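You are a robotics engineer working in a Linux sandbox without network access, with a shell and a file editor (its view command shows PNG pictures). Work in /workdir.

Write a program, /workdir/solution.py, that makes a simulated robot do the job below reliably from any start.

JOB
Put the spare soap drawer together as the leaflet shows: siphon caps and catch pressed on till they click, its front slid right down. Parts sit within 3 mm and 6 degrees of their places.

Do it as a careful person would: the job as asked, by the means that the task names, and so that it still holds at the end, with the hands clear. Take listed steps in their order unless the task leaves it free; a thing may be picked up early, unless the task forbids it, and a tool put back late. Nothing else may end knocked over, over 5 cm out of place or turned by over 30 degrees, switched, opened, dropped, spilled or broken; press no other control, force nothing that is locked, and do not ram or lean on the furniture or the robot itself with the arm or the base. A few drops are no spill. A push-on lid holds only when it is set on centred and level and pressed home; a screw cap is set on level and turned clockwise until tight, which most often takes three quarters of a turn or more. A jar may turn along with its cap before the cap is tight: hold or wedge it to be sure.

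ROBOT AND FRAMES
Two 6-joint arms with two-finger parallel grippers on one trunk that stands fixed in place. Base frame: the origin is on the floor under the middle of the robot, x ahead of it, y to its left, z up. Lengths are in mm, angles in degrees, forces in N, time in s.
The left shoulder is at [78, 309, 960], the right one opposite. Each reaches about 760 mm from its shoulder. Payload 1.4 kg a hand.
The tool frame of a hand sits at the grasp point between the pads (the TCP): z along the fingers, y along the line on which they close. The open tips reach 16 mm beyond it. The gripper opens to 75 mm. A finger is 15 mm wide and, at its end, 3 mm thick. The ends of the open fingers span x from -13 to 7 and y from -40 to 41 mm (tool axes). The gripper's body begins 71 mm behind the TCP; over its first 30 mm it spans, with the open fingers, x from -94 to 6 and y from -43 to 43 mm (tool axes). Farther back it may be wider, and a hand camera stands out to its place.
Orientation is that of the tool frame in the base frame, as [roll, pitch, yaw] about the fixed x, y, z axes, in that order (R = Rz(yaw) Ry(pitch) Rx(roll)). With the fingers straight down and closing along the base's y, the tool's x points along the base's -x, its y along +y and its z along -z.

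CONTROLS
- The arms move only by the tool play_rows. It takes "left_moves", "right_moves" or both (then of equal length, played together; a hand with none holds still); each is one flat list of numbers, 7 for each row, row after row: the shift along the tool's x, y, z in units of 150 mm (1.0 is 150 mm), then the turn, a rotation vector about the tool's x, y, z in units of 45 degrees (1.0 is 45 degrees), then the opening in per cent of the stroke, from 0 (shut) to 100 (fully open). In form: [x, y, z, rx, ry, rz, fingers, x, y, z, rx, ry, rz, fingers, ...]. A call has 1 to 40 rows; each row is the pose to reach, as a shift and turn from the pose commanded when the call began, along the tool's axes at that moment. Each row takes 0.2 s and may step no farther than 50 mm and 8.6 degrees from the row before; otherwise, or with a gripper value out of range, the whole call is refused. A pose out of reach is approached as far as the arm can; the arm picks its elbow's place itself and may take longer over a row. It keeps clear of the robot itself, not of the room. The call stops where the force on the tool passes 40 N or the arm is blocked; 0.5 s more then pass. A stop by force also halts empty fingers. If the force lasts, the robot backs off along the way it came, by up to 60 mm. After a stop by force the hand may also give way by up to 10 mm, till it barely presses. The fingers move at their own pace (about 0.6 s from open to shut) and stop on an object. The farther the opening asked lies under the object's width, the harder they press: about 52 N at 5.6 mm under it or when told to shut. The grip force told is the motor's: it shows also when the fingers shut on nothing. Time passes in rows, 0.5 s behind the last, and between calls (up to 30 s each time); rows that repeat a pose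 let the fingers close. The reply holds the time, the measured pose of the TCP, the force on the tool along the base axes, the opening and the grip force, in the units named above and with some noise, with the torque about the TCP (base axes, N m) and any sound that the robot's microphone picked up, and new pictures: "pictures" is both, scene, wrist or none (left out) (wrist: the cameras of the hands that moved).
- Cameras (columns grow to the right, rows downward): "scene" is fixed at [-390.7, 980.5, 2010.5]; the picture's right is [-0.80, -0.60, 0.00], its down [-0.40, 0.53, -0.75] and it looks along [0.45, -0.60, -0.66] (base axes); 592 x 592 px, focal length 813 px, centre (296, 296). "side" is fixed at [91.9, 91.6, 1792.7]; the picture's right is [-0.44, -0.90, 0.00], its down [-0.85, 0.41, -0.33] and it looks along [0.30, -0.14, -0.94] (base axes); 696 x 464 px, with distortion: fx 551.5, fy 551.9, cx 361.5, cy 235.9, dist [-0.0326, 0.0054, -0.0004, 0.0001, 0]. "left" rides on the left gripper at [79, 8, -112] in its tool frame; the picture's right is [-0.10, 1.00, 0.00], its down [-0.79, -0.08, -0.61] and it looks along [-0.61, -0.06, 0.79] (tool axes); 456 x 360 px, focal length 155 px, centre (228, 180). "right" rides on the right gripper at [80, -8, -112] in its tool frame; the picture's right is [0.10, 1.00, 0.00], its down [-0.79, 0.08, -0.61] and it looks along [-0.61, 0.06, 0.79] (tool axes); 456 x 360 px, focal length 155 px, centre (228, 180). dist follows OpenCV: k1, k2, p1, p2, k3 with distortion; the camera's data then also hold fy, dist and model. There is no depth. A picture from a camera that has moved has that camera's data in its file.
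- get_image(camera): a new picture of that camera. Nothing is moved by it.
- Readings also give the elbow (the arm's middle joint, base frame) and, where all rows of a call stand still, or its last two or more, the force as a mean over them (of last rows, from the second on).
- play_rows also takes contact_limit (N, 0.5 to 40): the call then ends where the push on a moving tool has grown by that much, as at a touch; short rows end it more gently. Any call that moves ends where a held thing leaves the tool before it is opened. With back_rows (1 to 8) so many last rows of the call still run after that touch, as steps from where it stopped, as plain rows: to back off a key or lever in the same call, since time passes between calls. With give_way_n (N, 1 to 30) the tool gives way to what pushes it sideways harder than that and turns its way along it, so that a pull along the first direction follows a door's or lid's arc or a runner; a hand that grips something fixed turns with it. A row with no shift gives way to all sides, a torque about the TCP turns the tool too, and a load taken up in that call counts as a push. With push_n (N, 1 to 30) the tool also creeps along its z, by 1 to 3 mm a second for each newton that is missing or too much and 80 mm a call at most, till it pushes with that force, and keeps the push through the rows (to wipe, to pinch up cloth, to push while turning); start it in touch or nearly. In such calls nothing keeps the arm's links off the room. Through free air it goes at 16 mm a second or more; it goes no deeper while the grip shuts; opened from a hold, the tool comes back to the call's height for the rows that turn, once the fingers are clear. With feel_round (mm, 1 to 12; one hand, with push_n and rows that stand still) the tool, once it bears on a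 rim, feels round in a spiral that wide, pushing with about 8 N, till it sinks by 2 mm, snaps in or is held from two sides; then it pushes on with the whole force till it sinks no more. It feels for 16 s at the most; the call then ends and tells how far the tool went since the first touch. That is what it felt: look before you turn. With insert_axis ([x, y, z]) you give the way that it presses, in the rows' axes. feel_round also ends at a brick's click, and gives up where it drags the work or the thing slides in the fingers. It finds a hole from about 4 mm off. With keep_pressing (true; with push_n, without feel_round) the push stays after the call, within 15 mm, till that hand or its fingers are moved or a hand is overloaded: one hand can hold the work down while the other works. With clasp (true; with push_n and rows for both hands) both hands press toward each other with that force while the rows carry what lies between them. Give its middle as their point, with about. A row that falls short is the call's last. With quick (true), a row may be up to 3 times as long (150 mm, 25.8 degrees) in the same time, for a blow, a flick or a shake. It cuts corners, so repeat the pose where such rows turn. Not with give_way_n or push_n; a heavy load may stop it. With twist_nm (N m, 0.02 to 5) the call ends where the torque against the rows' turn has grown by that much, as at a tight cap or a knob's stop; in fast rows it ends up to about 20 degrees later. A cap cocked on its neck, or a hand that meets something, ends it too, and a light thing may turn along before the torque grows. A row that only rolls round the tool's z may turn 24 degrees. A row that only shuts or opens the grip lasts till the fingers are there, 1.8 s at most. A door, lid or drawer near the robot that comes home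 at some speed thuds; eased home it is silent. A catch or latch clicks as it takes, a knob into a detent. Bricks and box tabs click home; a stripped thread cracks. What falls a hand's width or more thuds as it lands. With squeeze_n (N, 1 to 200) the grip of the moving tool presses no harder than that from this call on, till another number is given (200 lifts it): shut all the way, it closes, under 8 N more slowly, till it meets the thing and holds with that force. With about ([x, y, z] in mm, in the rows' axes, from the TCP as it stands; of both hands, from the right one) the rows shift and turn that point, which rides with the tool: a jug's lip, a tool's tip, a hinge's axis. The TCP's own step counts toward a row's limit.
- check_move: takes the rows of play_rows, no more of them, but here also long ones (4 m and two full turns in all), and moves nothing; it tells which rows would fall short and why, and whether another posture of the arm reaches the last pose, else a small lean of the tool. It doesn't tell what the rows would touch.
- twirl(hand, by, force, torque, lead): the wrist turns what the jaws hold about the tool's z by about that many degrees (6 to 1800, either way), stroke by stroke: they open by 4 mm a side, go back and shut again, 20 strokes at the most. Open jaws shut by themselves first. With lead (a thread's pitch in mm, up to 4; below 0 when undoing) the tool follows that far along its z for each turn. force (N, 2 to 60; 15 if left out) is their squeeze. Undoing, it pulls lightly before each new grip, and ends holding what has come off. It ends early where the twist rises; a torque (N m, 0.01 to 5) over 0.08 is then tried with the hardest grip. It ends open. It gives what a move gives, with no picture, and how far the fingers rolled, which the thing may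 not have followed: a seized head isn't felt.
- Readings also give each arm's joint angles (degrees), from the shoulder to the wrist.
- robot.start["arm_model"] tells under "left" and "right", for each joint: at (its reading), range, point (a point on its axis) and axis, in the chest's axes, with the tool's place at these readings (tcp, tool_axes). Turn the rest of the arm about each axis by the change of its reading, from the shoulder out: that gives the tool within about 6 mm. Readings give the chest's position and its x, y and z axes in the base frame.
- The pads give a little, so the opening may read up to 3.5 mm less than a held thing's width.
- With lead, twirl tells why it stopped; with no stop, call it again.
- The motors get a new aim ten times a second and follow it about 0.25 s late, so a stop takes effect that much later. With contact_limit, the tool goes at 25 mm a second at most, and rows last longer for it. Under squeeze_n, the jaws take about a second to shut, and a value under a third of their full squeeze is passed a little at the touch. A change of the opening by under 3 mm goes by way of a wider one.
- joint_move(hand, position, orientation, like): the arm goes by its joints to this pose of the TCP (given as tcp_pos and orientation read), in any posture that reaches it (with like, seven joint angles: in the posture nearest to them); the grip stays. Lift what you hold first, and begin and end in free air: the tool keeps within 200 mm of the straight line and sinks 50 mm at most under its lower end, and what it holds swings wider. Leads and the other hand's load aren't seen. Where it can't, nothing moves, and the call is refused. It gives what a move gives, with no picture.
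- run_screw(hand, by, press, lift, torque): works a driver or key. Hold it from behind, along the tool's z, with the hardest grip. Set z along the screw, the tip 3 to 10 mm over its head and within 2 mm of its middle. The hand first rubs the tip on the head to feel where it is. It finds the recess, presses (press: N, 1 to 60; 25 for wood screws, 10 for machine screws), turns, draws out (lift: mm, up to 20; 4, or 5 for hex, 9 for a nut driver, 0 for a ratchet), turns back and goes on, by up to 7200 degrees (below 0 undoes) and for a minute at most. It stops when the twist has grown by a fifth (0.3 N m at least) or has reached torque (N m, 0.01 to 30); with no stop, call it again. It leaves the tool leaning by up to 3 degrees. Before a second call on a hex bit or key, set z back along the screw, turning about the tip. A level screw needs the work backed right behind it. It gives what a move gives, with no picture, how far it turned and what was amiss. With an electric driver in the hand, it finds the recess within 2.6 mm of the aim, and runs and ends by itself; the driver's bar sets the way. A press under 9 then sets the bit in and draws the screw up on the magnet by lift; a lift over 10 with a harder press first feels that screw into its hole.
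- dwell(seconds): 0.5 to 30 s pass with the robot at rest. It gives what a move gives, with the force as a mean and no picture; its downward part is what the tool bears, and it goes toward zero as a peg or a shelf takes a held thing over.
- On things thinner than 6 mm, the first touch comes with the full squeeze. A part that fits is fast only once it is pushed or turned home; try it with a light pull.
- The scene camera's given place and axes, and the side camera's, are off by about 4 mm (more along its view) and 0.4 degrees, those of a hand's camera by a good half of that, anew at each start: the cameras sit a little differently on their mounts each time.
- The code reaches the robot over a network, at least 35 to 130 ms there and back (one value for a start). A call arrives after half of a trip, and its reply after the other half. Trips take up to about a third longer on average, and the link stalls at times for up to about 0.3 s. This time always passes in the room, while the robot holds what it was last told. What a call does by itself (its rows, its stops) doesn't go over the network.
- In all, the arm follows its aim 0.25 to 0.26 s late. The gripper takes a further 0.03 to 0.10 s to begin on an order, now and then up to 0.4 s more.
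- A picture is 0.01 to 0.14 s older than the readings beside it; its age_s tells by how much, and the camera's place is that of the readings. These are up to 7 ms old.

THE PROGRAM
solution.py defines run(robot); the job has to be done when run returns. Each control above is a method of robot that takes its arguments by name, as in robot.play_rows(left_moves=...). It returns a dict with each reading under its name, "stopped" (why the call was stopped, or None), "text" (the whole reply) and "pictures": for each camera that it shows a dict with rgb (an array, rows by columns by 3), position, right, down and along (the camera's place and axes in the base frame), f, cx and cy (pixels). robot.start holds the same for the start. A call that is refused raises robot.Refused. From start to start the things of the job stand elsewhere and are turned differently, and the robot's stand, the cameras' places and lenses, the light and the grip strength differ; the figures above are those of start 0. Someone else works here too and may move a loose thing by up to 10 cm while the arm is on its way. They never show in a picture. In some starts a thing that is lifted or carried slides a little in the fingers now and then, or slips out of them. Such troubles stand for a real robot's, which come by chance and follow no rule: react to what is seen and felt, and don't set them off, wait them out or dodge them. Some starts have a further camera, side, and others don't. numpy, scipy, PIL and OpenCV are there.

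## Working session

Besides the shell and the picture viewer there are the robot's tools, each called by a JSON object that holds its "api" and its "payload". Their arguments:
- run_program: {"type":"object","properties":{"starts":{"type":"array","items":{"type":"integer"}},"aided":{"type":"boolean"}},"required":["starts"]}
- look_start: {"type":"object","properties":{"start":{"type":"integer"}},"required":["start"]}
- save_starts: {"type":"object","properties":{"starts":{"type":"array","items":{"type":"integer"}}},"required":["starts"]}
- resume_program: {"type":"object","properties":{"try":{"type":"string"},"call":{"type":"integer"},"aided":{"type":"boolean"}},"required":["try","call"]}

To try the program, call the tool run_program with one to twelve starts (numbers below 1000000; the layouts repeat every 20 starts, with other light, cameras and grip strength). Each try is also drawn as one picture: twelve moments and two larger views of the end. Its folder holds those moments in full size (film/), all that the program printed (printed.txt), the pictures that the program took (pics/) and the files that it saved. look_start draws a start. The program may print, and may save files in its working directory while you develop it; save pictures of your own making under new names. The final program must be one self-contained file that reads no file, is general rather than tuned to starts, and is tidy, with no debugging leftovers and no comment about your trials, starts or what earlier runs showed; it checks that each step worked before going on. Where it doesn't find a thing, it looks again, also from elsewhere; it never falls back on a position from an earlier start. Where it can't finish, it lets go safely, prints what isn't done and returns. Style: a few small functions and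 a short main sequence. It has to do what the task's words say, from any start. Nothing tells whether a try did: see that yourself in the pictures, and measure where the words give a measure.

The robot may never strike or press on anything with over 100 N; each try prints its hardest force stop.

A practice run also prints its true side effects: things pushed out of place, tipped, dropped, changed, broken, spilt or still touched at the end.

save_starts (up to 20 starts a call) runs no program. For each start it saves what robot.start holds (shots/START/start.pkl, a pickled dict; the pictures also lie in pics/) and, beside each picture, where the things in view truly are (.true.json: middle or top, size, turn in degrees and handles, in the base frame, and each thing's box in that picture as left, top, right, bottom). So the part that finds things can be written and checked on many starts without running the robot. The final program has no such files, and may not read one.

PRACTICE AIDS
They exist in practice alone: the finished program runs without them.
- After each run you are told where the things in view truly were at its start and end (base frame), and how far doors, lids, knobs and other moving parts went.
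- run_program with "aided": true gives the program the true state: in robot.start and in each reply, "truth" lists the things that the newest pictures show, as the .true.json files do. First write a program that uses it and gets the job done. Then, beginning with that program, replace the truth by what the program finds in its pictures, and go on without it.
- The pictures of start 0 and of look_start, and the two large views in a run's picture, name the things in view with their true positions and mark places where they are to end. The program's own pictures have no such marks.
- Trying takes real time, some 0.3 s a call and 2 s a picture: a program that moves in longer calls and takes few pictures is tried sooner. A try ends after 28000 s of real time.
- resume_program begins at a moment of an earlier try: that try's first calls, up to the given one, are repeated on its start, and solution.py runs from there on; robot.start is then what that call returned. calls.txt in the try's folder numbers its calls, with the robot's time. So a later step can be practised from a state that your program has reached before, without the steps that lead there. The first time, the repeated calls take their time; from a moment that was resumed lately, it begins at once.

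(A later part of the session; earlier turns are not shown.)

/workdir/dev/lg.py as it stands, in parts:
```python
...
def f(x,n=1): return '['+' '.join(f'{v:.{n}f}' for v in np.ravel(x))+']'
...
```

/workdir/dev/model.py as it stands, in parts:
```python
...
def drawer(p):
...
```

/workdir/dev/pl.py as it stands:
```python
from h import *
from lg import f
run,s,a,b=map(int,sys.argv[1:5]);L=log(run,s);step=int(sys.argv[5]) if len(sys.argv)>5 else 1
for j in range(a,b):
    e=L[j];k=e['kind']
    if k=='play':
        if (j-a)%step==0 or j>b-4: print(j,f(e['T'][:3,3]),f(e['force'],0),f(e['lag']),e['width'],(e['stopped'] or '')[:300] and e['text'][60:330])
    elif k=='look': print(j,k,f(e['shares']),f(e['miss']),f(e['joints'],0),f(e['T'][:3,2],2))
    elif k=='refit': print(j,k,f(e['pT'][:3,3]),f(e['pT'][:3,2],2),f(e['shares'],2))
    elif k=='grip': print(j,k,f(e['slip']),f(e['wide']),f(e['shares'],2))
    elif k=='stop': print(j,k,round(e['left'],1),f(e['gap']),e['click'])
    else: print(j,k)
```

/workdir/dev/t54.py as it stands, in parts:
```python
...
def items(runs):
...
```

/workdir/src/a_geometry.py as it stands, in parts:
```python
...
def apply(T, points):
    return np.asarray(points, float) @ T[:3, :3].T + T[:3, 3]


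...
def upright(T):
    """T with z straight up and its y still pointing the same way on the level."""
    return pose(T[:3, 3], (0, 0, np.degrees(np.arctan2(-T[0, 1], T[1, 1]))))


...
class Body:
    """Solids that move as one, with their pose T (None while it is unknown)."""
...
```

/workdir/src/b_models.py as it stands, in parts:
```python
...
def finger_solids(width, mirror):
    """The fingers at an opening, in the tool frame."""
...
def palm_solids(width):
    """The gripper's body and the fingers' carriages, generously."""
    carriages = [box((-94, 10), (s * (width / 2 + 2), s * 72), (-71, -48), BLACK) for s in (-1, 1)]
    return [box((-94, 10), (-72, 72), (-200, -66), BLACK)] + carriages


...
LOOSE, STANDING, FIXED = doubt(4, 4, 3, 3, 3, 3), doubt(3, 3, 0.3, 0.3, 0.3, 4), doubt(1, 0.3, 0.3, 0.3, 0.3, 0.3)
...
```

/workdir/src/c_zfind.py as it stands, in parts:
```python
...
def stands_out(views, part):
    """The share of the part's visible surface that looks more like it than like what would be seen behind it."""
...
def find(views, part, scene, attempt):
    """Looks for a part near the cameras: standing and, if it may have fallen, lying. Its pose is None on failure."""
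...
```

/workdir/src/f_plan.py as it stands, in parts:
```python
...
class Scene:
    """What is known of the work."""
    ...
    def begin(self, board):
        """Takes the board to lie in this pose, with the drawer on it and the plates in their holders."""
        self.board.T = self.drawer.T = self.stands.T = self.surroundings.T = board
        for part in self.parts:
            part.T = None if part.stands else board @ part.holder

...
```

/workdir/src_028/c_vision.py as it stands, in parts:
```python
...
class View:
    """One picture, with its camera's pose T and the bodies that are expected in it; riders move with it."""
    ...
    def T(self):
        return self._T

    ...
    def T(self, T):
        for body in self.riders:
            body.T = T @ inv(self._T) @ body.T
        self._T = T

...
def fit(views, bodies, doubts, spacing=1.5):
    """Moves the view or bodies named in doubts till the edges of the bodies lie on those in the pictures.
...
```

View /workdir/v/a.png

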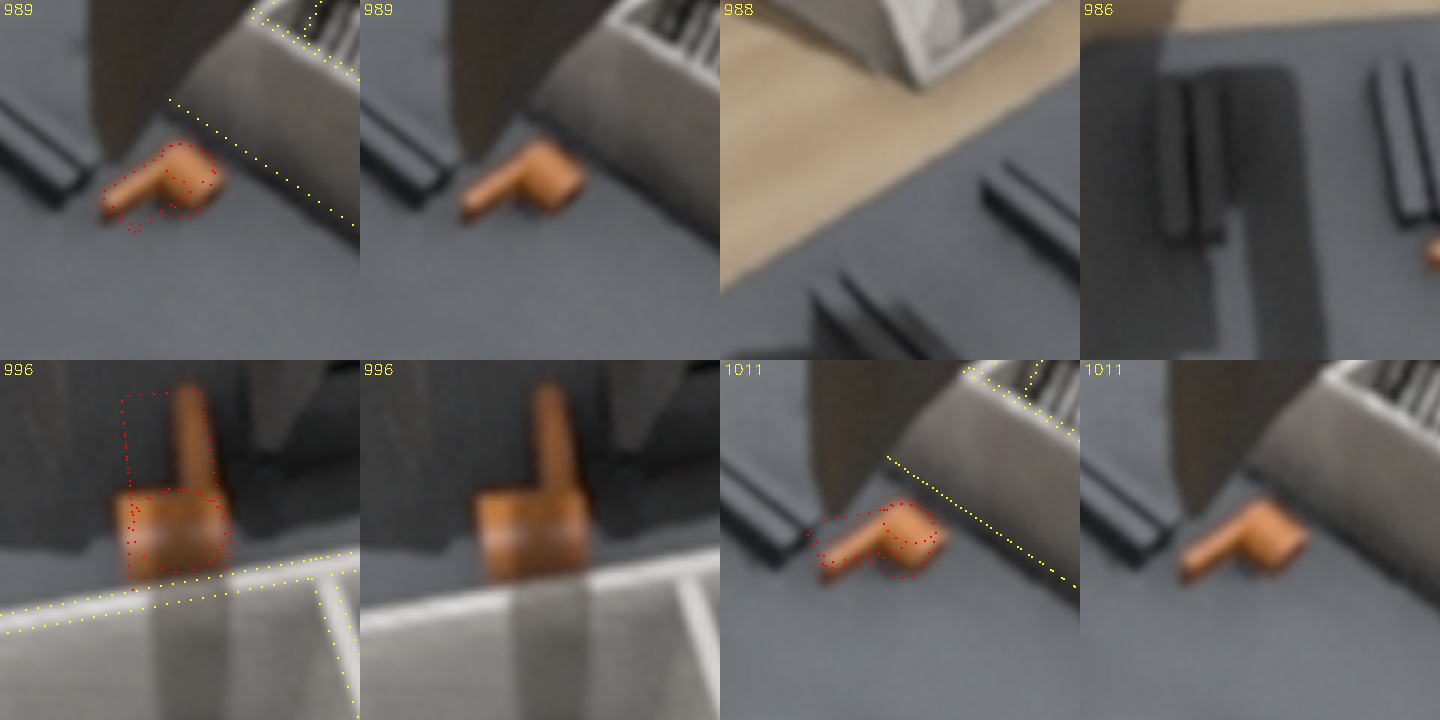

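```bash
cd /workdir/dev; python pl.py 29 6013 718 975 3 | cut -c1-150
```

```text
718 look [0.9 0.8] [0.3 0.5 -0.7 -0.4 -0.0 0.0] [37 69 33 80 94 -54] [0.00 0.06 -1.00]
719 grip [0.5 -0.1 -0.1 -0.1 -0.1 3.0] [-2.3 -0.1 5.1 -0.0 -2.8 1.0] [0.55 0.48 0.42]
720 refit [472.2 51.6 800.6] [-0.00 0.00 1.00] [0.55]
721 [471.9 55.6 825.0] [-5 4 1] [0.5 -0.3 1.3 -0.7 0.2 0.3] 16.9 
724 [469.3 56.3 821.0] [4 -4 -1] [0.4 -0.6 -0.3 0.4 0.2 0.3] 16.9 
727 [470.6 56.2 821.7] [-1 -0 -1] [0.4 -1.7 1.9 -1.0 0.2 0.0] 16.9 
729 settle
730 [469.6 56.3 820.9] [3 -3 -0] [0.4 -1.3 0.9 -0.6 0.2 -0.2] 16.9 
733 [471.7 55.0 816.9] [-1 1 -0] [0.5 -0.9 1.3 -1.0 0.3 -0.0] 16.9 
736 [472.3 54.6 813.2] [1 -0 2] [0.3 0.3 2.2 -1.4 0.1 0.1] 16.9 
739 [472.4 55.0 812.6] [-6 3 2] [0.3 0.7 1.4 -1.0 -0.4 0.1] 16.9 
742 [472.7 54.7 812.1] [-2 1 4] [0.3 1.8 1.1 -0.8 -0.6 -0.1] 16.9 
745 [472.9 54.2 811.8] [2 -1 9] [0.2 2.1 2.4 -1.8 -0.7 -0.2] 16.9 
748 [473.0 54.0 811.2] [-2 -1 10] [0.1 3.5 1.7 -1.1 -0.9 -0.3] 16.9 
751 stop -8.5 [1.4 -2.7 -8.5 -0.6 -0.1 -0.0] False
754 [471.6 55.5 827.2] [-2 2 -0] [0.4 -1.6 1.1 -1.2 0.6 0.0] 16.9 
755 settle
756 look [0.8 0.8] [-1.1 -0.2 -0.3 -0.3 0.0 -0.2] [37 71 28 83 93 -51] [-0.01 0.06 -1.00]
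757 grip [-0.0 0.0 -0.0 -0.0 0.0 0.4] [-3.0 0.1 4.4 -0.0 -4.7 0.2] [0.64 0.59 0.51]
758 refit [470.5 50.6 800.0] [0.01 0.00 1.00] [0.64]
760 [471.1 56.0 824.8] [3 -2 -0] [0.5 -2.2 1.5 -1.2 0.9 -0.7] 16.9 
763 settle
766 stop 16.3 [1.9 1.3 16.3 0.0 0.1 0.1] False
769 [472.2 57.4 826.8] [2 -1 1] [0.7 -2.2 2.1 -1.7 0.4 -0.0] 16.9 
772 settle
773 look [0.9 0.8] [-0.6 1.2 -0.1 0.3 -0.2 0.1] [37 69 32 81 94 -54] [0.00 0.05 -1.00]
774 grip [0.1 -0.0 -0.1 -0.0 -0.0 0.5] [-2.8 -0.2 5.3 0.0 -3.3 0.6] [0.59 0.52 0.45]
775 refit [471.9 51.9 800.5] [-0.00 0.00 1.00] [0.59]
778 [468.6 55.7 822.3] [-2 2 0] [0.6 -0.5 0.1 -0.8 0.3 0.1] 16.9 
781 settle
784 [472.4 53.1 817.7] [1 -1 -0] [0.6 -1.0 1.2 -1.2 0.3 -0.2] 16.9 
787 [472.5 53.2 810.7] [1 -2 0] [0.4 -0.9 1.4 -1.2 0.4 -0.2] 16.9 
790 [471.4 53.7 803.9] [0 -0 1] [0.3 0.2 0.5 -0.2 0.6 -0.3] 16.9 
792 stop -9.1 [0.1 -0.3 -9.1 -0.0 0.1 0.1] False
793 [469.1 57.5 820.2] [1 -1 -1] [0.2 -1.0 -0.5 0.2 0.0 -0.0] 16.9 
796 [473.1 56.4 831.1] [-2 1 0] [0.3 -1.8 2.4 -1.9 0.3 -0.4] 16.9 
799 [470.7 57.8 825.1] [1 -1 -0] [0.5 -1.4 -0.3 -0.3 0.5 -0.2] 16.9 
800 settle
801 look [0.8 0.8] [-0.8 -0.9 0.3 -0.2 -0.2 -0.1] [37 68 34 80 94 -54] [-0.00 0.06 -1.00]
802 grip [0.2 0.0 -0.2 0.0 -0.1 -0.9] [-3.1 0.0 4.3 0.0 -5.4 -1.1] [0.49 0.51 0.45]
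803 refit [470.5 52.9 798.5] [-0.00 0.00 1.00] [0.49]
805 [471.7 56.7 828.5] [2 -1 -1] [0.5 -0.8 0.5 -0.7 0.5 -0.4] 16.9 
808 settle
811 [471.4 57.7 813.4] [-4 2 1] [0.5 -0.5 1.0 -1.3 0.4 0.1] 16.9 
814 [471.9 57.7 812.9] [2 -2 5] [0.5 -0.1 1.7 -2.4 0.2 0.1] 16.9 
817 [472.2 57.8 812.3] [-2 1 5] [0.4 1.2 0.8 -2.2 -0.4 -0.1] 16.9 
820 [472.1 57.1 811.6] [-2 1 7] [0.3 2.2 0.8 -2.5 -1.0 -0.2] 16.9 
823 [472.4 57.3 811.1] [-2 2 9] [0.3 3.1 0.9 -2.8 -1.7 -0.2] 16.9 
826 [473.5 57.6 810.8] [1 -1 14] [0.3 3.7 1.6 -3.4 -2.2 -0.2] 16.9 
829 [473.3 56.3 810.3] [0 1 15] [0.2 4.4 2.2 -3.5 -2.8 -0.2] 16.9 
831 stop -0.1 [3.2 1.0 -0.1 0.4 -0.6 0.1] False
832 [474.0 60.7 826.6] [0 -0 0] [0.2 -0.8 0.6 -0.6 0.2 -0.0] 16.9 
835 [471.2 57.7 822.3] [3 -3 -2] [0.5 -0.9 0.1 -0.6 -0.0 -0.1] 16.9 
837 settle
838 look [0.9 0.8] [-0.2 0.6 0.3 0.2 -0.1 0.1] [37 70 32 81 94 -55] [0.00 0.06 -1.00]
839 grip [0.1 -0.1 -0.1 -0.2 -0.0 2.9] [-3.5 -0.1 4.6 -0.0 -5.1 1.2] [0.61 0.55 0.49]
840 refit [473.2 53.4 801.3] [-0.00 -0.00 1.00] [0.61]
841 [473.4 55.1 829.7] [1 -1 -2] [0.4 -0.6 0.7 -1.0 0.1 0.4] 16.9 
844 [471.3 57.2 821.2] [-0 0 -0] [0.4 -1.4 0.5 -0.8 0.2 0.3] 16.9 
847 [473.0 57.1 827.2] [-5 4 -2] [0.4 -1.2 -0.7 -0.7 0.1 0.1] 16.9 
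848 settle
850 [472.9 55.9 823.5] [1 -1 0] [0.4 -0.6 -1.2 -0.2 0.1 -0.1] 16.9 
853 [472.8 56.6 813.2] [3 -4 2] [0.4 -0.8 0.0 -1.0 0.4 -0.3] 16.9 
856 [472.9 56.0 812.8] [-1 -0 3] [0.2 0.7 -1.2 -0.9 0.1 -0.4] 16.9 
859 [473.6 55.9 812.4] [1 -2 5] [0.2 1.3 -0.6 -1.7 -0.1 0.0] 16.9 
862 [474.0 55.8 811.5] [1 -1 8] [0.1 1.7 0.5 -2.6 -0.4 0.0] 16.9 
865 [474.6 55.3 811.1] [1 -2 10] [0.1 3.3 -0.5 -1.8 -0.6 0.1] 16.9 
868 [474.4 55.0 810.3] [-5 1 12] [0.1 3.9 0.4 -2.0 -0.8 0.0] 16.9 
871 [474.3 54.8 810.0] [-2 -0 14] [-0.0 4.7 0.8 -2.1 -1.2 -0.2] 16.9 
874 stop -1.1 [1.4 -0.4 -1.1 -0.0 -0.7 -0.0] False
877 [468.4 59.0 822.1] [4 -3 -1] [0.4 -1.6 -0.8 -0.6 -0.0 -0.0] 16.9 
880 settle
881 look [0.8 0.8] [-0.5 0.8 0.4 -0.1 -0.1 -0.0] [37 70 31 82 94 -51] [0.00 0.06 -1.00]
882 grip [0.0 0.1 -0.1 -0.0 0.0 0.4] [-2.7 -0.0 4.9 -0.0 -4.1 -0.1] [0.65 0.53 0.53]
883 refit [470.8 52.6 801.3] [-0.00 -0.00 1.00] [0.65]
886 [469.9 56.5 825.4] [-0 1 -2] [0.7 -2.5 1.0 -1.5 0.4 -0.5] 16.9 
887 settle
889 [470.5 55.2 825.1] [-2 1 -1] [0.4 -1.1 -0.4 -0.9 0.3 -0.6] 16.9 
892 [469.3 57.0 814.7] [1 -0 0] [0.4 -1.0 0.3 -1.3 0.3 0.0] 16.9 
895 [469.7 56.7 812.5] [-4 3 4] [0.4 1.5 -1.3 -1.0 0.0 0.3] 16.9 
898 [470.1 56.3 812.3] [-3 2 6] [0.2 1.7 -0.1 -2.4 -0.3 0.3] 16.9 
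901 [470.8 56.0 811.2] [0 -3 10] [0.1 2.5 0.2 -2.7 -0.9 -0.3] 16.9 
904 stop -9.1 [1.8 -1.6 -9.1 -0.5 -0.7 0.1] False
907 [471.9 54.9 830.1] [-3 2 -1] [0.5 -0.6 -0.8 -0.5 0.4 0.1] 16.9 
910 [470.1 55.3 823.3] [-0 0 -0] [0.5 -1.5 -0.6 -0.6 0.1 0.0] 16.9 
912 settle
913 look [0.7 0.7] [-0.4 0.1 -0.1 -0.2 -0.1 -0.0] [37 71 29 83 94 -53] [-0.00 0.06 -1.00]
914 grip [-0.2 -0.1 -0.1 0.1 -0.1 -1.7] [-3.5 0.1 4.3 0.1 -5.5 -1.5] [0.49 0.50 0.39]
915 refit [470.8 49.9 799.8] [0.00 -0.00 1.00] [0.49]
916 [471.0 54.1 825.0] [2 -0 -1] [0.4 -1.7 -0.4 -0.7 -0.1 -0.7] 16.9 
919 [471.2 54.5 824.7] [6 -5 -2] [0.4 -1.8 -0.5 -0.6 -0.1 -0.4] 16.9 
922 [470.6 54.8 823.5] [2 -1 -0] [0.4 -0.8 -1.9 0.4 -0.0 0.1] 16.9 
924 settle
925 [471.6 54.7 826.3] [-1 1 0] [0.4 -0.6 -1.5 -0.2 0.1 0.1] 16.9 
928 [471.4 54.2 814.3] [0 -1 1] [0.4 -0.9 0.2 -1.6 0.3 0.2] 16.9 
931 [471.7 53.3 805.4] [1 -0 1] [0.4 0.2 -0.9 -0.1 0.7 -0.1] 16.9 
934 [472.5 54.2 804.2] [2 -2 4] [0.4 0.3 -0.4 -0.5 0.7 -0.3] 16.9 
937 stop -9.1 [0.1 0.4 -9.1 0.1 0.3 0.2] False
940 [472.0 59.5 828.0] [5 -5 0] [0.3 -2.4 1.2 -1.7 0.4 -0.3] 16.9 
941 settle
942 look [0.8 0.8] [-1.1 -1.9 -0.2 0.1 0.0 -0.2] [37 69 33 81 94 -56] [-0.01 0.06 -1.00]
943 grip [0.0 0.1 -0.4 0.1 -0.2 -1.1] [-3.7 0.2 4.3 0.0 -6.0 -0.7] [0.51 0.47 0.48]
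944 refit [470.3 54.1 800.9] [0.01 0.00 1.00] [0.51]
946 [471.6 58.7 825.3] [3 -2 -1] [0.3 -1.9 -0.2 -0.8 0.7 -0.1] 16.9 
949 settle
952 [472.3 59.7 821.8] [-6 4 0] [0.2 -1.0 -0.0 -1.1 0.2 -0.2] 16.9 
955 [472.6 59.6 813.4] [4 -3 3] [0.3 -0.2 -1.4 0.1 -0.0 -0.3] 16.9 
958 [472.1 59.5 812.8] [5 -4 5] [0.3 0.7 -0.2 -1.3 -0.1 -0.3] 16.9 
961 [472.7 60.1 812.1] [-3 1 5] [0.3 1.8 -0.4 -1.8 -0.4 -0.1] 16.9 
964 [473.0 60.5 811.5] [-2 2 7] [0.3 2.8 -0.5 -2.2 -1.1 0.0] 16.9 
967 [472.8 59.7 811.1] [-1 2 11] [0.2 2.6 1.6 -4.1 -1.8 -0.1] 16.9 
970 [473.4 61.2 810.1] [-4 3 14] [0.3 4.0 0.7 -3.9 -2.8 -0.2] 16.9 
972 [473.0 60.5 809.8] [1 0 16] [0.3 5.3 -0.7 -3.2 -3.5 -0.1] 16.9 
973 [471.8 65.1 804.3] [4 -4 3] [0.4 -0.5 -0.4 -0.0 0.0 0.0] 16.9 
974 stop -8.9 [-0.2 5.4 -8.9 0.6 0.0 0.3] False
```

```bash
cd /workdir/dev; cat > t107.py <<'E'
from vw import *
from lg import f
TC={'green cap':((0,0,34.5),0),'blue cap':((0,0,34.5),0),'catch':((11.5,0,9),0),'flap':((0,0,37),90),'comb':((0,0,37),90),'cover':((0,0,14),0),'front':((0,0,39),0)}
TN={'green cap':'green siphon cap','blue cap':'blue siphon cap','cover':'softener cover','comb':'lint comb','flap':'liquid flap','catch':'release catch','front':'drawer front'}
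def things(e):
    t=e.get('truth') or [];return {x['name']:x for x in (t if isinstance(t,list) else t.get('things',[]))}
def origin(L):
    for e in L:
        t=things(e)
        if 'liquid flap' in t: O=np.array(t['liquid flap']['centre'])-(50,200,0);O[2]=730;return O
if __name__=='__main__':
  name=sys.argv[2]
  for run in map(int,sys.argv[1].split(',')):
    for d in sorted(glob.glob(f'/workdir/runs/{run:03d}_*')):
        s=int(d.split('start')[-1])
        try: L=log(run,s)
        except Exception: continue
        O=origin(L);n=0
        for i,e in enumerate(L):
            if e['kind']=='shut': n=0;off=e['off']
            if e['kind']=='grip' and e['held']==name:
                n+=1
                r=L[i+1];t=things(r).get(TN[name])
                if not t or n>2: continue
                B=r['poses'][0][1];T=r['pT'];err=apply(T,TC[name][0])-B[:3,3]-(np.array(t['centre'])-O)
                U=upright(e['T'])[:3,:3];nxt=next((x for x in L[i:] if x['kind'] in('stop','trouble','plan')),None)
                print(run,s,i,n,'gGP'[e.get('slid',0)],'off',f(off[[0,2,4]]),'slip',f(e['slip'][[0,2,4]]),'wide',f(e['wide'][[0,2,4]]),f(e['shares'],2),'err',f(err@U),'tilt',t['tilt'],'%.0f'%np.degrees(np.arccos(T[2,2])),'->',nxt and (nxt['kind'],round(nxt.get('left',0)),nxt.get('click')))
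E
python t107.py 25,26,27,28,29 catch | cut -c1-190
```

```text
27 3002 604 1 g off [-2.1 -2.9 -0.4] slip [-0.9 -0.2 -0.2] wide [2.5 5.5 5.3] [0.83 0.48] err [1.2 -0.8 -1.3] tilt 0 1 -> ('stop', -2, True)
27 3002 614 2 g off [-2.1 -2.9 -0.4] slip [-0.7 -0.1 -0.1] wide [-2.8 3.2 -1.6] [0.84 0.73] err [0.5 -0.9 -1.4] tilt 0 0 -> ('stop', -2, True)
27 3003 571 1 g off [0.3 -0.8 0.2] slip [-1.2 0.1 0.2] wide [-3.6 4.1 -5.9] [0.72 0.70] err [1.7 0.1 -0.3] tilt 1 0 -> ('stop', -1, True)
27 3003 585 2 g off [0.3 -0.8 0.2] slip [-1.2 0.1 0.2] wide [-3.8 4.4 -5.9] [0.66 0.70] err [2.0 -0.3 0.0] tilt 1 0 -> ('stop', -1, True)
27 3007 627 1 g off [-1.7 -2.6 -0.3] slip [-1.1 -0.1 -0.1] wide [-3.3 3.9 -4.8] [0.71 0.70] err [2.8 0.8 -1.2] tilt 1 1 -> ('stop', 7, False)
27 3007 640 2 g off [-1.7 -2.6 -0.3] slip [-1.2 -0.2 -0.2] wide [-3.4 3.9 -4.8] [0.71 0.68] err [2.7 -0.0 -1.3] tilt 0 0 -> ('stop', 7, False)
27 3008 507 1 g off [-0.2 0.3 0.0] slip [1.4 -0.2 -0.1] wide [-0.9 2.8 -1.3] [0.77 0.76] err [-4.2 -1.4 2.4] tilt 3 0 -> ('stop', 2, True)
27 3008 522 2 g off [-0.2 0.3 0.0] slip [-2.3 0.6 0.1] wide [-0.0 1.7 4.5] [0.60 0.83] err [-1.1 -0.5 3.1] tilt 2 0 -> ('stop', 2, True)
27 3009 547 1 g off [-0.3 -0.4 -0.2] slip [-0.2 0.0 0.1] wide [-0.1 5.5 -4.4] [0.74 0.60] err [1.1 -0.4 -0.8] tilt 0 0 -> ('stop', -1, True)
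27 3009 559 2 g off [-0.3 -0.4 -0.2] slip [-0.8 0.3 0.1] wide [0.6 2.0 3.5] [0.79 0.73] err [1.7 -0.0 -1.1] tilt 0 0 -> ('stop', -1, True)
27 3016 571 1 g off [0.0 -0.6 0.1] slip [-0.5 0.0 0.1] wide [-3.0 5.4 -5.3] [0.54 0.62] err [1.7 0.2 0.1] tilt 1 1 -> ('stop', 0, True)
27 3016 582 2 g off [0.0 -0.6 0.1] slip [-0.6 0.2 0.3] wide [-2.9 5.0 -5.1] [0.60 0.69] err [1.4 0.3 0.2] tilt 0 0 -> ('stop', 0, True)
27 3017 489 1 g off [0.1 -0.6 0.2] slip [-0.3 0.0 -0.1] wide [-2.9 4.4 -5.2] [0.66 0.67] err [0.9 0.2 -0.3] tilt 2 0 -> ('stop', 0, True)
27 3017 501 2 g off [0.1 -0.6 0.2] slip [-0.5 -0.0 -0.3] wide [-2.9 4.3 -5.3] [0.77 0.68] err [1.7 0.9 -0.2] tilt 2 0 -> ('stop', 0, True)
27 3018 492 1 g off [-0.4 -0.3 0.0] slip [0.1 -0.0 -0.0] wide [-1.1 4.1 -3.2] [0.73 0.66] err [1.2 -0.3 -0.6] tilt 1 0 -> ('stop', -1, True)
27 3018 504 2 g off [-0.4 -0.3 0.0] slip [-0.3 0.1 0.0] wide [7.5 3.3 13.9] [0.77 0.64] err [0.8 -0.1 -0.8] tilt 1 0 -> ('stop', -1, True)
27 3020 588 1 g off [0.4 1.0 -0.0] slip [-0.0 0.7 0.2] wide [-3.5 3.5 -7.2] [0.84 0.91] err [0.3 0.7 0.3] tilt 1 0 -> ('plan', 0, None)
27 3020 640 1 g off [0.2 -0.5 0.2] slip [-0.6 -0.2 -0.1] wide [-3.0 4.1 -5.4] [0.79 0.68] err [2.0 1.2 -1.4] tilt 1 1 -> ('stop', -1, True)
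27 3020 651 2 g off [0.2 -0.5 0.2] slip [-1.1 -0.2 -0.1] wide [-3.9 4.4 -7.2] [0.77 0.63] err [1.4 0.7 -1.3] tilt 1 1 -> ('stop', -1, True)
27 3021 544 1 g off [-0.1 0.2 0.0] slip [-0.4 0.0 0.0] wide [-1.3 3.6 -3.3] [0.84 0.63] err [1.7 -0.3 0.1] tilt 0 1 -> ('stop', -1, True)
27 3021 556 2 g off [-0.1 0.2 0.0] slip [-0.9 0.6 0.0] wide [7.2 4.6 10.8] [0.87 0.70] err [1.5 -0.2 -1.2] tilt 0 0 -> ('stop', -1, True)
27 3030 533 1 g off [-0.3 -0.3 0.0] slip [-0.8 0.2 0.1] wide [-3.8 3.4 -5.6] [0.82 0.78] err [0.4 -0.2 0.0] tilt 0 0 -> ('stop', 0, True)
27 3030 542 2 g off [-0.3 -0.3 0.0] slip [-0.8 0.4 0.1] wide [-1.8 3.8 -2.2] [0.81 0.78] err [0.5 -0.5 -0.4] tilt 0 0 -> ('stop', 0, True)
27 3033 555 1 g off [-0.5 -0.2 -0.2] slip [-0.5 0.1 0.2] wide [-3.1 4.4 -4.7] [0.67 0.65] err [-0.0 0.1 2.4] tilt 1 0 -> ('plan', 0, None)
27 3033 608 1 g off [-1.1 -1.2 -0.0] slip [-1.2 -0.1 -0.0] wide [-3.6 5.0 -7.2] [0.47 0.51] err [1.5 0.4 -0.4] tilt 1 1 -> ('stop', -1, True)
27 3033 623 2 g off [-1.1 -1.2 -0.0] slip [-1.0 0.2 0.3] wide [-3.9 5.3 -7.1] [0.61 0.45] err [0.9 -0.2 -0.6] tilt 0 0 -> ('stop', -1, True)
28 5000 594 1 g off [-0.2 -0.0 -0.1] slip [-0.4 0.2 0.1] wide [-2.3 2.6 -1.8] [0.80 0.75] err [0.2 0.1 1.5] tilt 0 0 -> ('plan', 0, None)
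28 5000 645 1 g off [0.3 0.7 0.1] slip [-2.4 0.4 -0.1] wide [-2.9 5.6 -10.2] [0.75 0.47] err [1.6 0.3 0.3] tilt 0 0 -> ('stop', -1, True)
28 5000 661 2 g off [0.3 0.7 0.1] slip [-2.5 0.5 -0.1] wide [-3.0 5.4 -9.9] [0.74 0.44] err [2.2 -0.6 0.0] tilt 0 0 -> ('stop', -1, True)
28 5004 545 1 g off [-1.2 -2.5 -0.4] slip [0.4 -0.1 -0.1] wide [1.6 4.2 5.5] [0.86 0.71] err [1.4 -1.0 -2.2] tilt 1 1 -> ('stop', -3, True)
28 5004 558 2 g off [-1.2 -2.5 -0.4] slip [0.3 -0.1 -0.2] wide [-3.1 3.1 -4.7] [0.88 0.78] err [1.2 -0.5 -1.7] tilt 0 0 -> ('stop', -3, True)
28 5005 594 1 g off [-0.0 0.3 -0.0] slip [-0.9 -0.1 -0.2] wide [-2.4 2.6 -2.9] [0.71 0.66] err [1.5 -0.6 0.2] tilt 0 0 -> ('stop', -1, True)
28 5005 610 2 g off [-0.0 0.3 -0.0] slip [-1.6 0.4 -0.1] wide [-4.2 4.2 -10.0] [0.77 0.56] err [2.1 -0.2 0.1] tilt 0 0 -> ('stop', -1, True)
28 5006 503 1 g off [-0.0 0.3 0.1] slip [-0.5 -0.2 -0.2] wide [-1.9 3.2 -3.4] [0.63 0.57] err [1.5 -0.7 0.4] tilt 1 1 -> ('stop', 0, True)
28 5006 516 2 g off [-0.0 0.3 0.1] slip [-1.2 0.5 -0.1] wide [-4.6 5.0 -12.4] [0.61 0.63] err [2.5 0.2 0.1] tilt 1 0 -> ('stop', 0, True)
28 5011 475 1 g off [-1.4 -0.9 -0.3] slip [1.1 -0.5 -0.1] wide [-2.6 3.4 -2.3] [0.82 0.76] err [-1.5 -0.2 2.4] tilt 1 1 -> ('plan', 0, None)
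28 5011 525 1 g off [0.6 -1.3 0.6] slip [1.4 -0.3 0.0] wide [-1.3 4.8 -4.1] [0.50 0.41] err [5.5 -2.5 -0.9] tilt 28 1 -> ('stop', -4, False)
28 5011 543 2 g off [0.6 -1.3 0.6] slip [1.5 -0.2 0.0] wide [-2.4 4.7 -6.7] [0.53 0.50] err [4.7 -0.9 -0.7] tilt 28 0 -> ('stop', -4, False)
28 5011 1092 1 g off [0.1 0.4 0.1] slip [0.7 0.1 -0.1] wide [1.2 4.6 -0.4] [0.83 0.64] err [-0.8 -0.0 -0.3] tilt 5 1 -> ('stop', -2, True)
28 5011 1106 2 g off [0.1 0.4 0.1] slip [-0.1 0.1 -0.0] wide [0.0 4.2 -1.4] [0.72 0.66] err [-0.1 0.3 -0.3] tilt 3 0 -> ('stop', -2, True)
28 5012 535 1 g off [0.2 0.1 0.0] slip [-0.7 -0.1 0.1] wide [1.6 2.0 5.0] [0.82 0.88] err [1.6 -0.4 -0.4] tilt 1 1 -> ('stop', -2, True)
28 5012 551 2 g off [0.2 0.1 0.0] slip [-0.8 0.4 0.1] wide [-3.0 3.2 -5.4] [0.90 0.90] err [1.5 -0.7 -1.0] tilt 0 0 -> ('stop', -2, True)
28 5014 673 1 g off [0.9 1.2 0.2] slip [-1.6 0.1 -0.0] wide [-3.3 4.1 -4.8] [0.71 0.67] err [1.9 -0.2 -0.0] tilt 1 0 -> ('stop', 8, False)
28 5014 688 2 g off [0.9 1.2 0.2] slip [-1.6 0.1 -0.0] wide [-3.2 3.9 -5.1] [0.72 0.66] err [1.7 -0.7 -0.7] tilt 0 0 -> ('stop', 8, False)
28 5015 530 1 g off [0.0 0.3 -0.0] slip [-0.4 0.0 0.2] wide [-3.1 4.3 -5.1] [0.67 0.70] err [1.7 0.6 -0.4] tilt 0 0 -> ('stop', 0, True)
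28 5015 543 2 g off [0.0 0.3 -0.0] slip [-0.3 -0.0 0.2] wide [-3.1 4.2 -5.2] [0.73 0.69] err [1.3 0.3 -0.1] tilt 0 0 -> ('stop', 0, True)
28 5016 589 1 g off [-0.1 -0.4 -0.0] slip [-0.9 0.1 0.1] wide [-3.2 4.4 -4.4] [0.76 0.52] err [1.3 0.9 -0.9] tilt 2 0 -> ('stop', 8, False)
28 5016 602 2 g off [-0.1 -0.4 -0.0] slip [-1.3 -0.2 -0.1] wide [-3.7 4.0 -5.6] [0.75 0.58] err [1.7 -0.1 0.2] tilt 2 0 -> ('stop', 8, False)
28 5019 508 1 g off [-0.8 -1.4 -0.2] slip [-4.7 0.2 -0.1] wide [-1.2 4.0 -1.1] [0.66 0.50] err [6.6 -0.1 -3.2] tilt 11 1 -> ('stop', 8, False)
28 5019 520 2 g off [-0.8 -1.4 -0.2] slip [-3.0 0.4 0.1] wide [0.7 4.4 0.2] [0.76 0.69] err [4.3 0.0 -3.8] tilt 11 0 -> ('stop', 8, False)
28 5019 775 1 g off [0.1 -0.2 0.2] slip [-0.1 -0.3 -0.1] wide [-6.7 4.1 -10.9] [0.83 0.80] err [-0.7 -1.0 2.9] tilt 3 1 -> ('plan', 0, None)
28 5019 825 1 g off [0.3 -0.7 -0.1] slip [0.9 -0.4 -0.1] wide [-2.5 3.2 -3.4] [0.82 0.70] err [1.6 -1.3 -1.7] tilt 1 1 -> ('stop', -2, True)
28 5019 836 2 g off [0.3 -0.7 -0.1] slip [0.9 -0.3 -0.0] wide [-2.2 3.2 -2.9] [0.88 0.73] err [1.8 -0.9 -1.1] tilt 1 0 -> ('stop', -2, True)
28 5023 590 1 g off [-0.4 1.3 0.0] slip [0.1 0.3 0.3] wide [-2.3 4.5 -2.9] [0.81 0.63] err [0.7 -0.0 -0.2] tilt 0 0 -> ('stop', 0, True)
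28 5023 603 2 g off [-0.4 1.3 0.0] slip [-0.1 0.2 0.2] wide [-2.4 4.6 -3.1] [0.78 0.67] err [0.7 -0.4 -0.2] tilt 0 0 -> ('stop', 0, True)
28 5039 517 1 g off [0.1 -0.0 -0.1] slip [-0.1 0.0 0.2] wide [-1.8 2.4 -1.1] [0.88 0.84] err [2.4 -0.6 -1.0] tilt 1 1 -> ('stop', -2, True)
28 5039 531 2 g off [0.1 -0.0 -0.1] slip [-0.2 0.1 0.1] wide [-3.5 4.4 -6.2] [0.90 0.84] err [2.4 0.1 -1.3] tilt 0 0 -> ('stop', -2, True)
29 6000 542 1 g off [0.1 -0.2 0.1] slip [0.4 0.5 0.3] wide [-2.4 3.8 -2.0] [0.80 0.74 0.81] err [1.6 -1.2 -1.6] tilt 1 0 -> ('plan', 0, None)
29 6000 618 1 g off [0.4 0.3 0.1] slip [-0.3 -0.3 -0.2] wide [-3.0 4.4 -4.6] [0.69 0.65 0.67] err [0.3 1.0 0.7] tilt 1 1 -> ('stop', 1, True)
29 6000 633 2 g off [0.4 0.3 0.1] slip [-0.7 -0.1 -0.2] wide [-3.6 4.3 -5.8] [0.79 0.71 0.80] err [0.1 0.3 0.5] tilt 1 0 -> ('stop', 1, True)
29 6004 483 1 g off [0.0 0.2 -0.1] slip [-0.3 0.1 0.1] wide [-2.4 2.5 -1.4] [0.86 0.80 0.84] err [2.1 -0.3 -1.7] tilt 1 1 -> ('stop', -1, True)
29 6004 494 2 g off [0.0 0.2 -0.1] slip [-0.3 0.1 0.1] wide [-2.6 2.8 -1.9] [0.85 0.83 0.88] err [2.1 -0.6 -1.5] tilt 0 0 -> ('stop', -1, True)
29 6005 551 1 g off [1.0 0.3 0.0] slip [-2.4 0.5 -0.1] wide [1.3 5.6 -3.1] [0.75 0.45 0.77] err [3.5 0.2 -1.4] tilt 2 0 -> ('stop', 7, False)
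29 6005 562 2 g off [1.0 0.3 0.0] slip [-2.7 0.7 -0.1] wide [-2.3 5.3 -9.3] [0.68 0.56 0.72] err [3.4 -0.3 -0.8] tilt 2 0 -> ('stop', 7, False)
29 6007 566 1 g off [-0.0 0.7 -0.0] slip [-0.3 -0.0 -0.2] wide [-1.7 2.5 -2.0] [0.71 0.62 0.69] err [1.5 0.0 -0.3] tilt 1 1 -> ('stop', 0, True)
29 6007 580 2 g off [-0.0 0.7 -0.0] slip [-1.1 0.4 -0.0] wide [-4.0 5.4 -11.0] [0.59 0.43 0.65] err [2.2 0.1 0.4] tilt 0 0 -> ('stop', 0, True)
29 6010 521 1 g off [-0.0 0.8 0.0] slip [-0.5 -0.1 -0.1] wide [8.2 5.1 16.3] [0.71 0.59 0.80] err [0.7 -0.6 -1.1] tilt 0 0 -> ('stop', -2, True)
29 6010 531 2 g off [-0.0 0.8 0.0] slip [-0.2 0.3 0.1] wide [-1.0 3.1 1.0] [0.81 0.79 0.81] err [0.7 -0.5 -1.6] tilt 0 0 -> ('stop', -2, True)
29 6011 484 1 g off [-0.1 0.0 -0.3] slip [-0.5 0.2 -0.1] wide [-4.2 3.3 -5.6] [0.84 0.89 0.86] err [0.8 -0.2 0.1] tilt 1 1 -> ('plan', 0, None)
29 6011 537 1 g off [0.3 -0.0 -0.1] slip [0.7 -0.3 -0.0] wide [-1.0 3.2 0.1] [0.64 0.64 0.66] err [-0.1 -1.3 -1.3] tilt 1 1 -> ('stop', -1, True)
29 6011 550 2 g off [0.3 -0.0 -0.1] slip [-1.7 0.5 0.1] wide [3.8 3.8 6.6] [0.73 0.70 0.68] err [1.7 -0.7 -1.3] tilt 0 0 -> ('stop', -1, True)
29 6013 625 1 g off [0.8 0.2 0.2] slip [0.3 0.1 -0.0] wide [-2.5 4.8 -4.3] [0.68 0.60 0.69] err [1.2 -0.0 1.0] tilt 1 1 -> ('plan', 0, None)
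29 6013 708 1 G off [-0.2 -3.6 -0.0] slip [-3.7 4.8 -7.4] wide [-3.7 4.8 -7.4] [0.53 0.65 0.53] err [5.9 0.9 -6.5] tilt 1 7 -> ('stop', -9, False)
29 6013 719 2 g off [-0.2 -3.6 -0.0] slip [0.5 -0.1 -0.1] wide [-2.3 5.1 -2.8] [0.55 0.48 0.42] err [4.1 -0.4 -7.2] tilt 8 0 -> ('stop', -9, False)
29 6013 1050 1 g off [0.6 -1.0 0.1] slip [-1.2 -0.2 -0.0] wide [-6.3 3.5 -11.2] [0.47 0.55 0.55] err [-3.6 1.0 0.7] tilt 90 1 -> ('stop', -8, False)
29 6013 1062 2 G off [0.6 -1.0 0.1] slip [1.5 6.3 1.7] wide [1.5 6.3 1.7] [0.37 0.54 0.42] err [-6.1 0.3 -6.5] tilt 90 2 -> ('stop', -8, False)
29 6013 1469 1 g off [-0.3 -0.0 -0.1] slip [0.2 -0.1 -0.1] wide [-3.3 3.9 -6.8] [0.53 0.51 0.63] err [2.2 -0.7 -1.3] tilt 91 1 -> ('plan', 0, None)
29 6013 1521 1 P off [0.7 -1.0 0.4] slip [-2.2 -0.2 -4.3] wide [-5.4 4.5 -10.8] [0.44 0.40 0.57] err [-1.1 0.5 0.9] tilt 89 3 -> ('stop', 7, False)
29 6013 1529 2 g off [0.7 -1.0 0.4] slip [0.0 -0.1 -0.1] wide [-4.1 4.0 -6.6] [0.39 0.40 0.45] err [-1.5 0.5 1.6] tilt 90 0 -> ('stop', 7, False)
29 6015 459 1 g off [-0.1 0.3 0.3] slip [-2.9 -0.2 0.0] wide [-3.1 3.8 -2.8] [0.49 0.53 0.54] err [1.1 1.0 1.6] tilt 2 1 -> ('stop', 0, True)
29 6015 470 2 P off [-0.1 0.3 0.3] slip [-1.7 0.3 3.9] wide [6.3 7.7 10.9] [0.47 0.28 0.59] err [1.5 0.5 -0.3] tilt 2 4 -> ('stop', 0, True)
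29 6016 575 1 g off [-0.3 -0.0 0.0] slip [-0.7 0.2 0.2] wide [-3.2 5.0 -4.9] [0.67 0.67 0.68] err [0.9 1.2 -0.9] tilt 1 1 -> ('stop', 0, True)
29 6016 587 2 g off [-0.3 -0.0 0.0] slip [-0.8 0.3 0.3] wide [-3.0 4.8 -4.7] [0.69 0.55 0.70] err [1.1 0.6 -0.2] tilt 0 0 -> ('stop', 0, True)
29 6017 509 1 P off [0.6 1.2 0.1] slip [0.9 -0.4 0.7] wide [-1.8 4.6 -3.7] [0.66 0.76 0.78] err [0.7 -0.5 0.4] tilt 1 1 -> ('stop', 0, True)
29 6017 521 2 g off [0.6 1.2 0.1] slip [-0.2 0.2 -0.1] wide [-1.7 2.5 -1.4] [0.75 0.72 0.74] err [1.3 0.3 0.8] tilt 0 0 -> ('stop', 0, True)
29 6019 480 1 g off [-0.4 -0.9 -0.1] slip [0.9 0.2 0.2] wide [-1.4 3.5 -1.7] [0.80 0.78 0.82] err [1.4 -0.2 -0.0] tilt 2 1 -> ('stop', -1, True)
29 6019 491 2 g off [-0.4 -0.9 -0.1] slip [0.5 0.1 0.0] wide [-1.3 4.0 -1.4] [0.82 0.83 0.87] err [1.3 0.0 -0.1] tilt 1 0 -> ('stop', -1, True)
```

```bash
cd /workdir/dev; cat > t108.py <<'E'
from vw import *
import collections
C=collections.defaultdict(list)
for run in range(19,30):
    for d in sorted(glob.glob(f'/workdir/runs/{run:03d}_*')):
        s=int(d.split('start')[-1])
        try: L=log(run,s)
        except Exception: continue
        seq=[]
        for e in L:
            if e['kind']=='plan': name=e['name'];seq=[]
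            if e['kind']=='stop': seq.append(round(e['left']))
            if e['kind'] in('seated','trouble') and seq: C[name].append((run,s,seq,e['kind']));seq=[]
for n,c in C.items():
    print(n,collections.Counter((len(x[2]),x[3][0]) for x in c))
    for x in c:
        if len(x[2])>2: print('   ',x)
E
python t108.py; sed -n 1,60p t102.py
```

```text
green cap Counter({(1, 's'): 54, (8, 't'): 2, (7, 's'): 1})
    (25, 14, [-6, 30, -3, 30, 30, -3, -6, -4], 'trouble')
    (25, 9, [-7, -10, 18, -9, 37, 41, -9, 38], 'trouble')
    (27, 3002, [34, 33, 33, 33, 33, 34, 0], 'seated')
blue cap Counter({(1, 's'): 47, (2, 's'): 2})
cover Counter({(1, 's'): 33, (2, 's'): 11, (5, 's'): 1, (3, 's'): 1, (6, 's'): 1, (1, 't'): 1})
    (19, 2001, [7, 8, 8, 9, 0], 'seated')
    (27, 3009, [7, 6, -1], 'seated')
    (28, 5014, [9, 7, 7, 4, 8, -1], 'seated')
comb Counter({(1, 's'): 45, (2, 's'): 3})
flap Counter({(1, 's'): 49})
catch Counter({(1, 's'): 40, (8, 't'): 5, (3, 's'): 2, (1, 't'): 2, (2, 's'): 2})
    (27, 3007, [7, 7, -2], 'seated')
    (28, 5011, [-4, -3, -4, -4, -4, -5, -4, -6], 'trouble')
    (28, 5019, [8, 7, 8, 7, 8, 8, 7, 8], 'trouble')
    (29, 6005, [7, 7, -2], 'seated')
    (29, 6013, [-9, 16, -9, 0, -1, -9, -9, -9], 'trouble')
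    (29, 6013, [-8, -8, -8, -8, -8, -9, -14, -9], 'trouble')
    (29, 6013, [7, -2, -1, -2, -2, -2, -2, 8], 'trouble')
front Counter({(1, 's'): 44, (2, 's'): 5, (4, 's'): 2, (3, 's'): 2, (8, 's'): 1})
    (20, 1, [54, 53, 54, -2], 'seated')
    (27, 3007, [9, 6, 7, 7, 56, 55, 56, 1], 'seated')
    (27, 3020, [52, 53, 53, -2], 'seated')
    (28, 5006, [55, 55, 0], 'seated')
    (29, 6004, [55, 56, 2], 'seated')
# collects confirm / sharpen / grip / seat views with truth
from vw import *
TN={'green cap':'green siphon cap','blue cap':'blue siphon cap','cover':'softener cover','comb':'lint comb','flap':'liquid flap','catch':'release catch','front':'drawer front'}
TC={'green cap':(0,0,34.5),'blue cap':(0,0,34.5),'catch':(11.5,0,9),'flap':(0,0,37),'comb':(0,0,37),'cover':(0,0,14),'front':(0,0,39)}
def things(e):
    t=e.get('truth') or [];return {x['name']:x for x in (t if isinstance(t,list) else t.get('things',[]))}
if __name__=='__main__':
  out=[]
  for d in sorted(glob.glob('/workdir/runs/*')):
    run=int(d.split('/')[-1][:3]);s=int(d.split('start')[-1])
    if run<int(sys.argv[1]) or not os.path.exists(d+'/log.pkl'): continue
    L=pickle.load(open(d+'/log.pkl','rb'));O=board(s)
    for i,e in enumerate(L):
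        if e['kind']!='refit' or e['pT'] is None: continue
        n=e['part'];t=things(e).get(TN[n])
        kind='grip' if L[i-1]['kind']=='grip' else 'sharpen' if 'moved' in e else 'seat' if i+1<len(L) and L[i+1]['kind']=='seated' else 'confirm'
        if not t: continue
        T=e['pT'];err=apply(T,TC[n])-e['poses'][0][1][:3,3]-(t['centre']-O)
        out.append(dict(run=run,s=s,i=i,part=n,kind=kind,share=e['shares'][0],err=err,tilt=np.degrees(np.arccos(min(1,T[2,2]))),ttilt=t['tilt'],t=t,g=L[i-1] if kind=='grip' else None))
  pickle.dump(out,open('refits.pkl','wb'))
```

```bash
cd /workdir/dev; cat > t109.py <<'E'
from vw import *
from lg import f
from t107 import things,TN,TC,origin
def setup(run,s,i):
    L=log(run,s);e=L[i];idx=[j for j in range(i,0,-1) if L[j]['kind']=='look'][:3][::-1]
    sc=Scene();P=L[idx[-1]]['poses'];sc.begin(P[0][1]);sc.drawer.T=P[1][1]
    for p,(n,T) in zip(sc.parts,P[2:9]): p.T=T
    views=[]
    for j in idx:
        a=L[j];H=a['poses'][-1][1]
        hand=[Body(finger_solids(a['width'],1 if a['side']=='right' else -1),H),Body(palm_solids(a['width']),H)]
        views.append(View(dict(rgb=a['rgb'],f=a['f'],cx=a['centre'][0],cy=a['centre'][1]),a['cam'],sc.bodies+hand+[sc.surroundings]))
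    part=next(p for p in sc.parts if p.name==e['part']);part.T=None
    return L,sc,views,part
if __name__=='__main__':
  _bf=best_fit
  def best_fit(views,body,poses,spread=LOOSE,spacing=1.5):
    poses=list(poses)
    for T in poses:
        body.T=T;r=fit(views,[body],{body:spread},spacing);print('   ',f(T[:3,3]),f(T[:3,2],2),'->',f(body.T[:3,3]),f(body.T[:3,2],2),f(r.shares,2),f(r.merits),'%.2f'%stands_out(views,body))
    s=_bf(views,body,poses,spread,spacing);print('  best',s,f(body.T[:3,2],2));return s
  for i in (989,1011,1411):
    L,sc,views,part=setup(29,6013,i);part.failed=[1];print(i,things(L[i]).get('release catch'))
    find(views,part,sc,0)
E
python t109.py | cut -c1-220
```

```text
989 {'name': 'release catch', 'centre': [435.0, 103.0, 739.0], 'size': [41.0, 18.0, 18.0], 'yaw': 85.0, 'tilt': 90, 'foot_top_z': [729.0, 748.0]}
1011 {'name': 'release catch', 'centre': [435.0, 103.0, 739.0], 'size': [41.0, 18.0, 18.0], 'yaw': 85.0, 'tilt': 90, 'foot_top_z': [729.0, 748.0]}
1411 {'name': 'release catch', 'centre': [442.0, 123.0, 739.0], 'size': [41.0, 18.0, 18.0], 'yaw': 64.0, 'tilt': 90, 'foot_top_z': [729.0, 748.0]}
```

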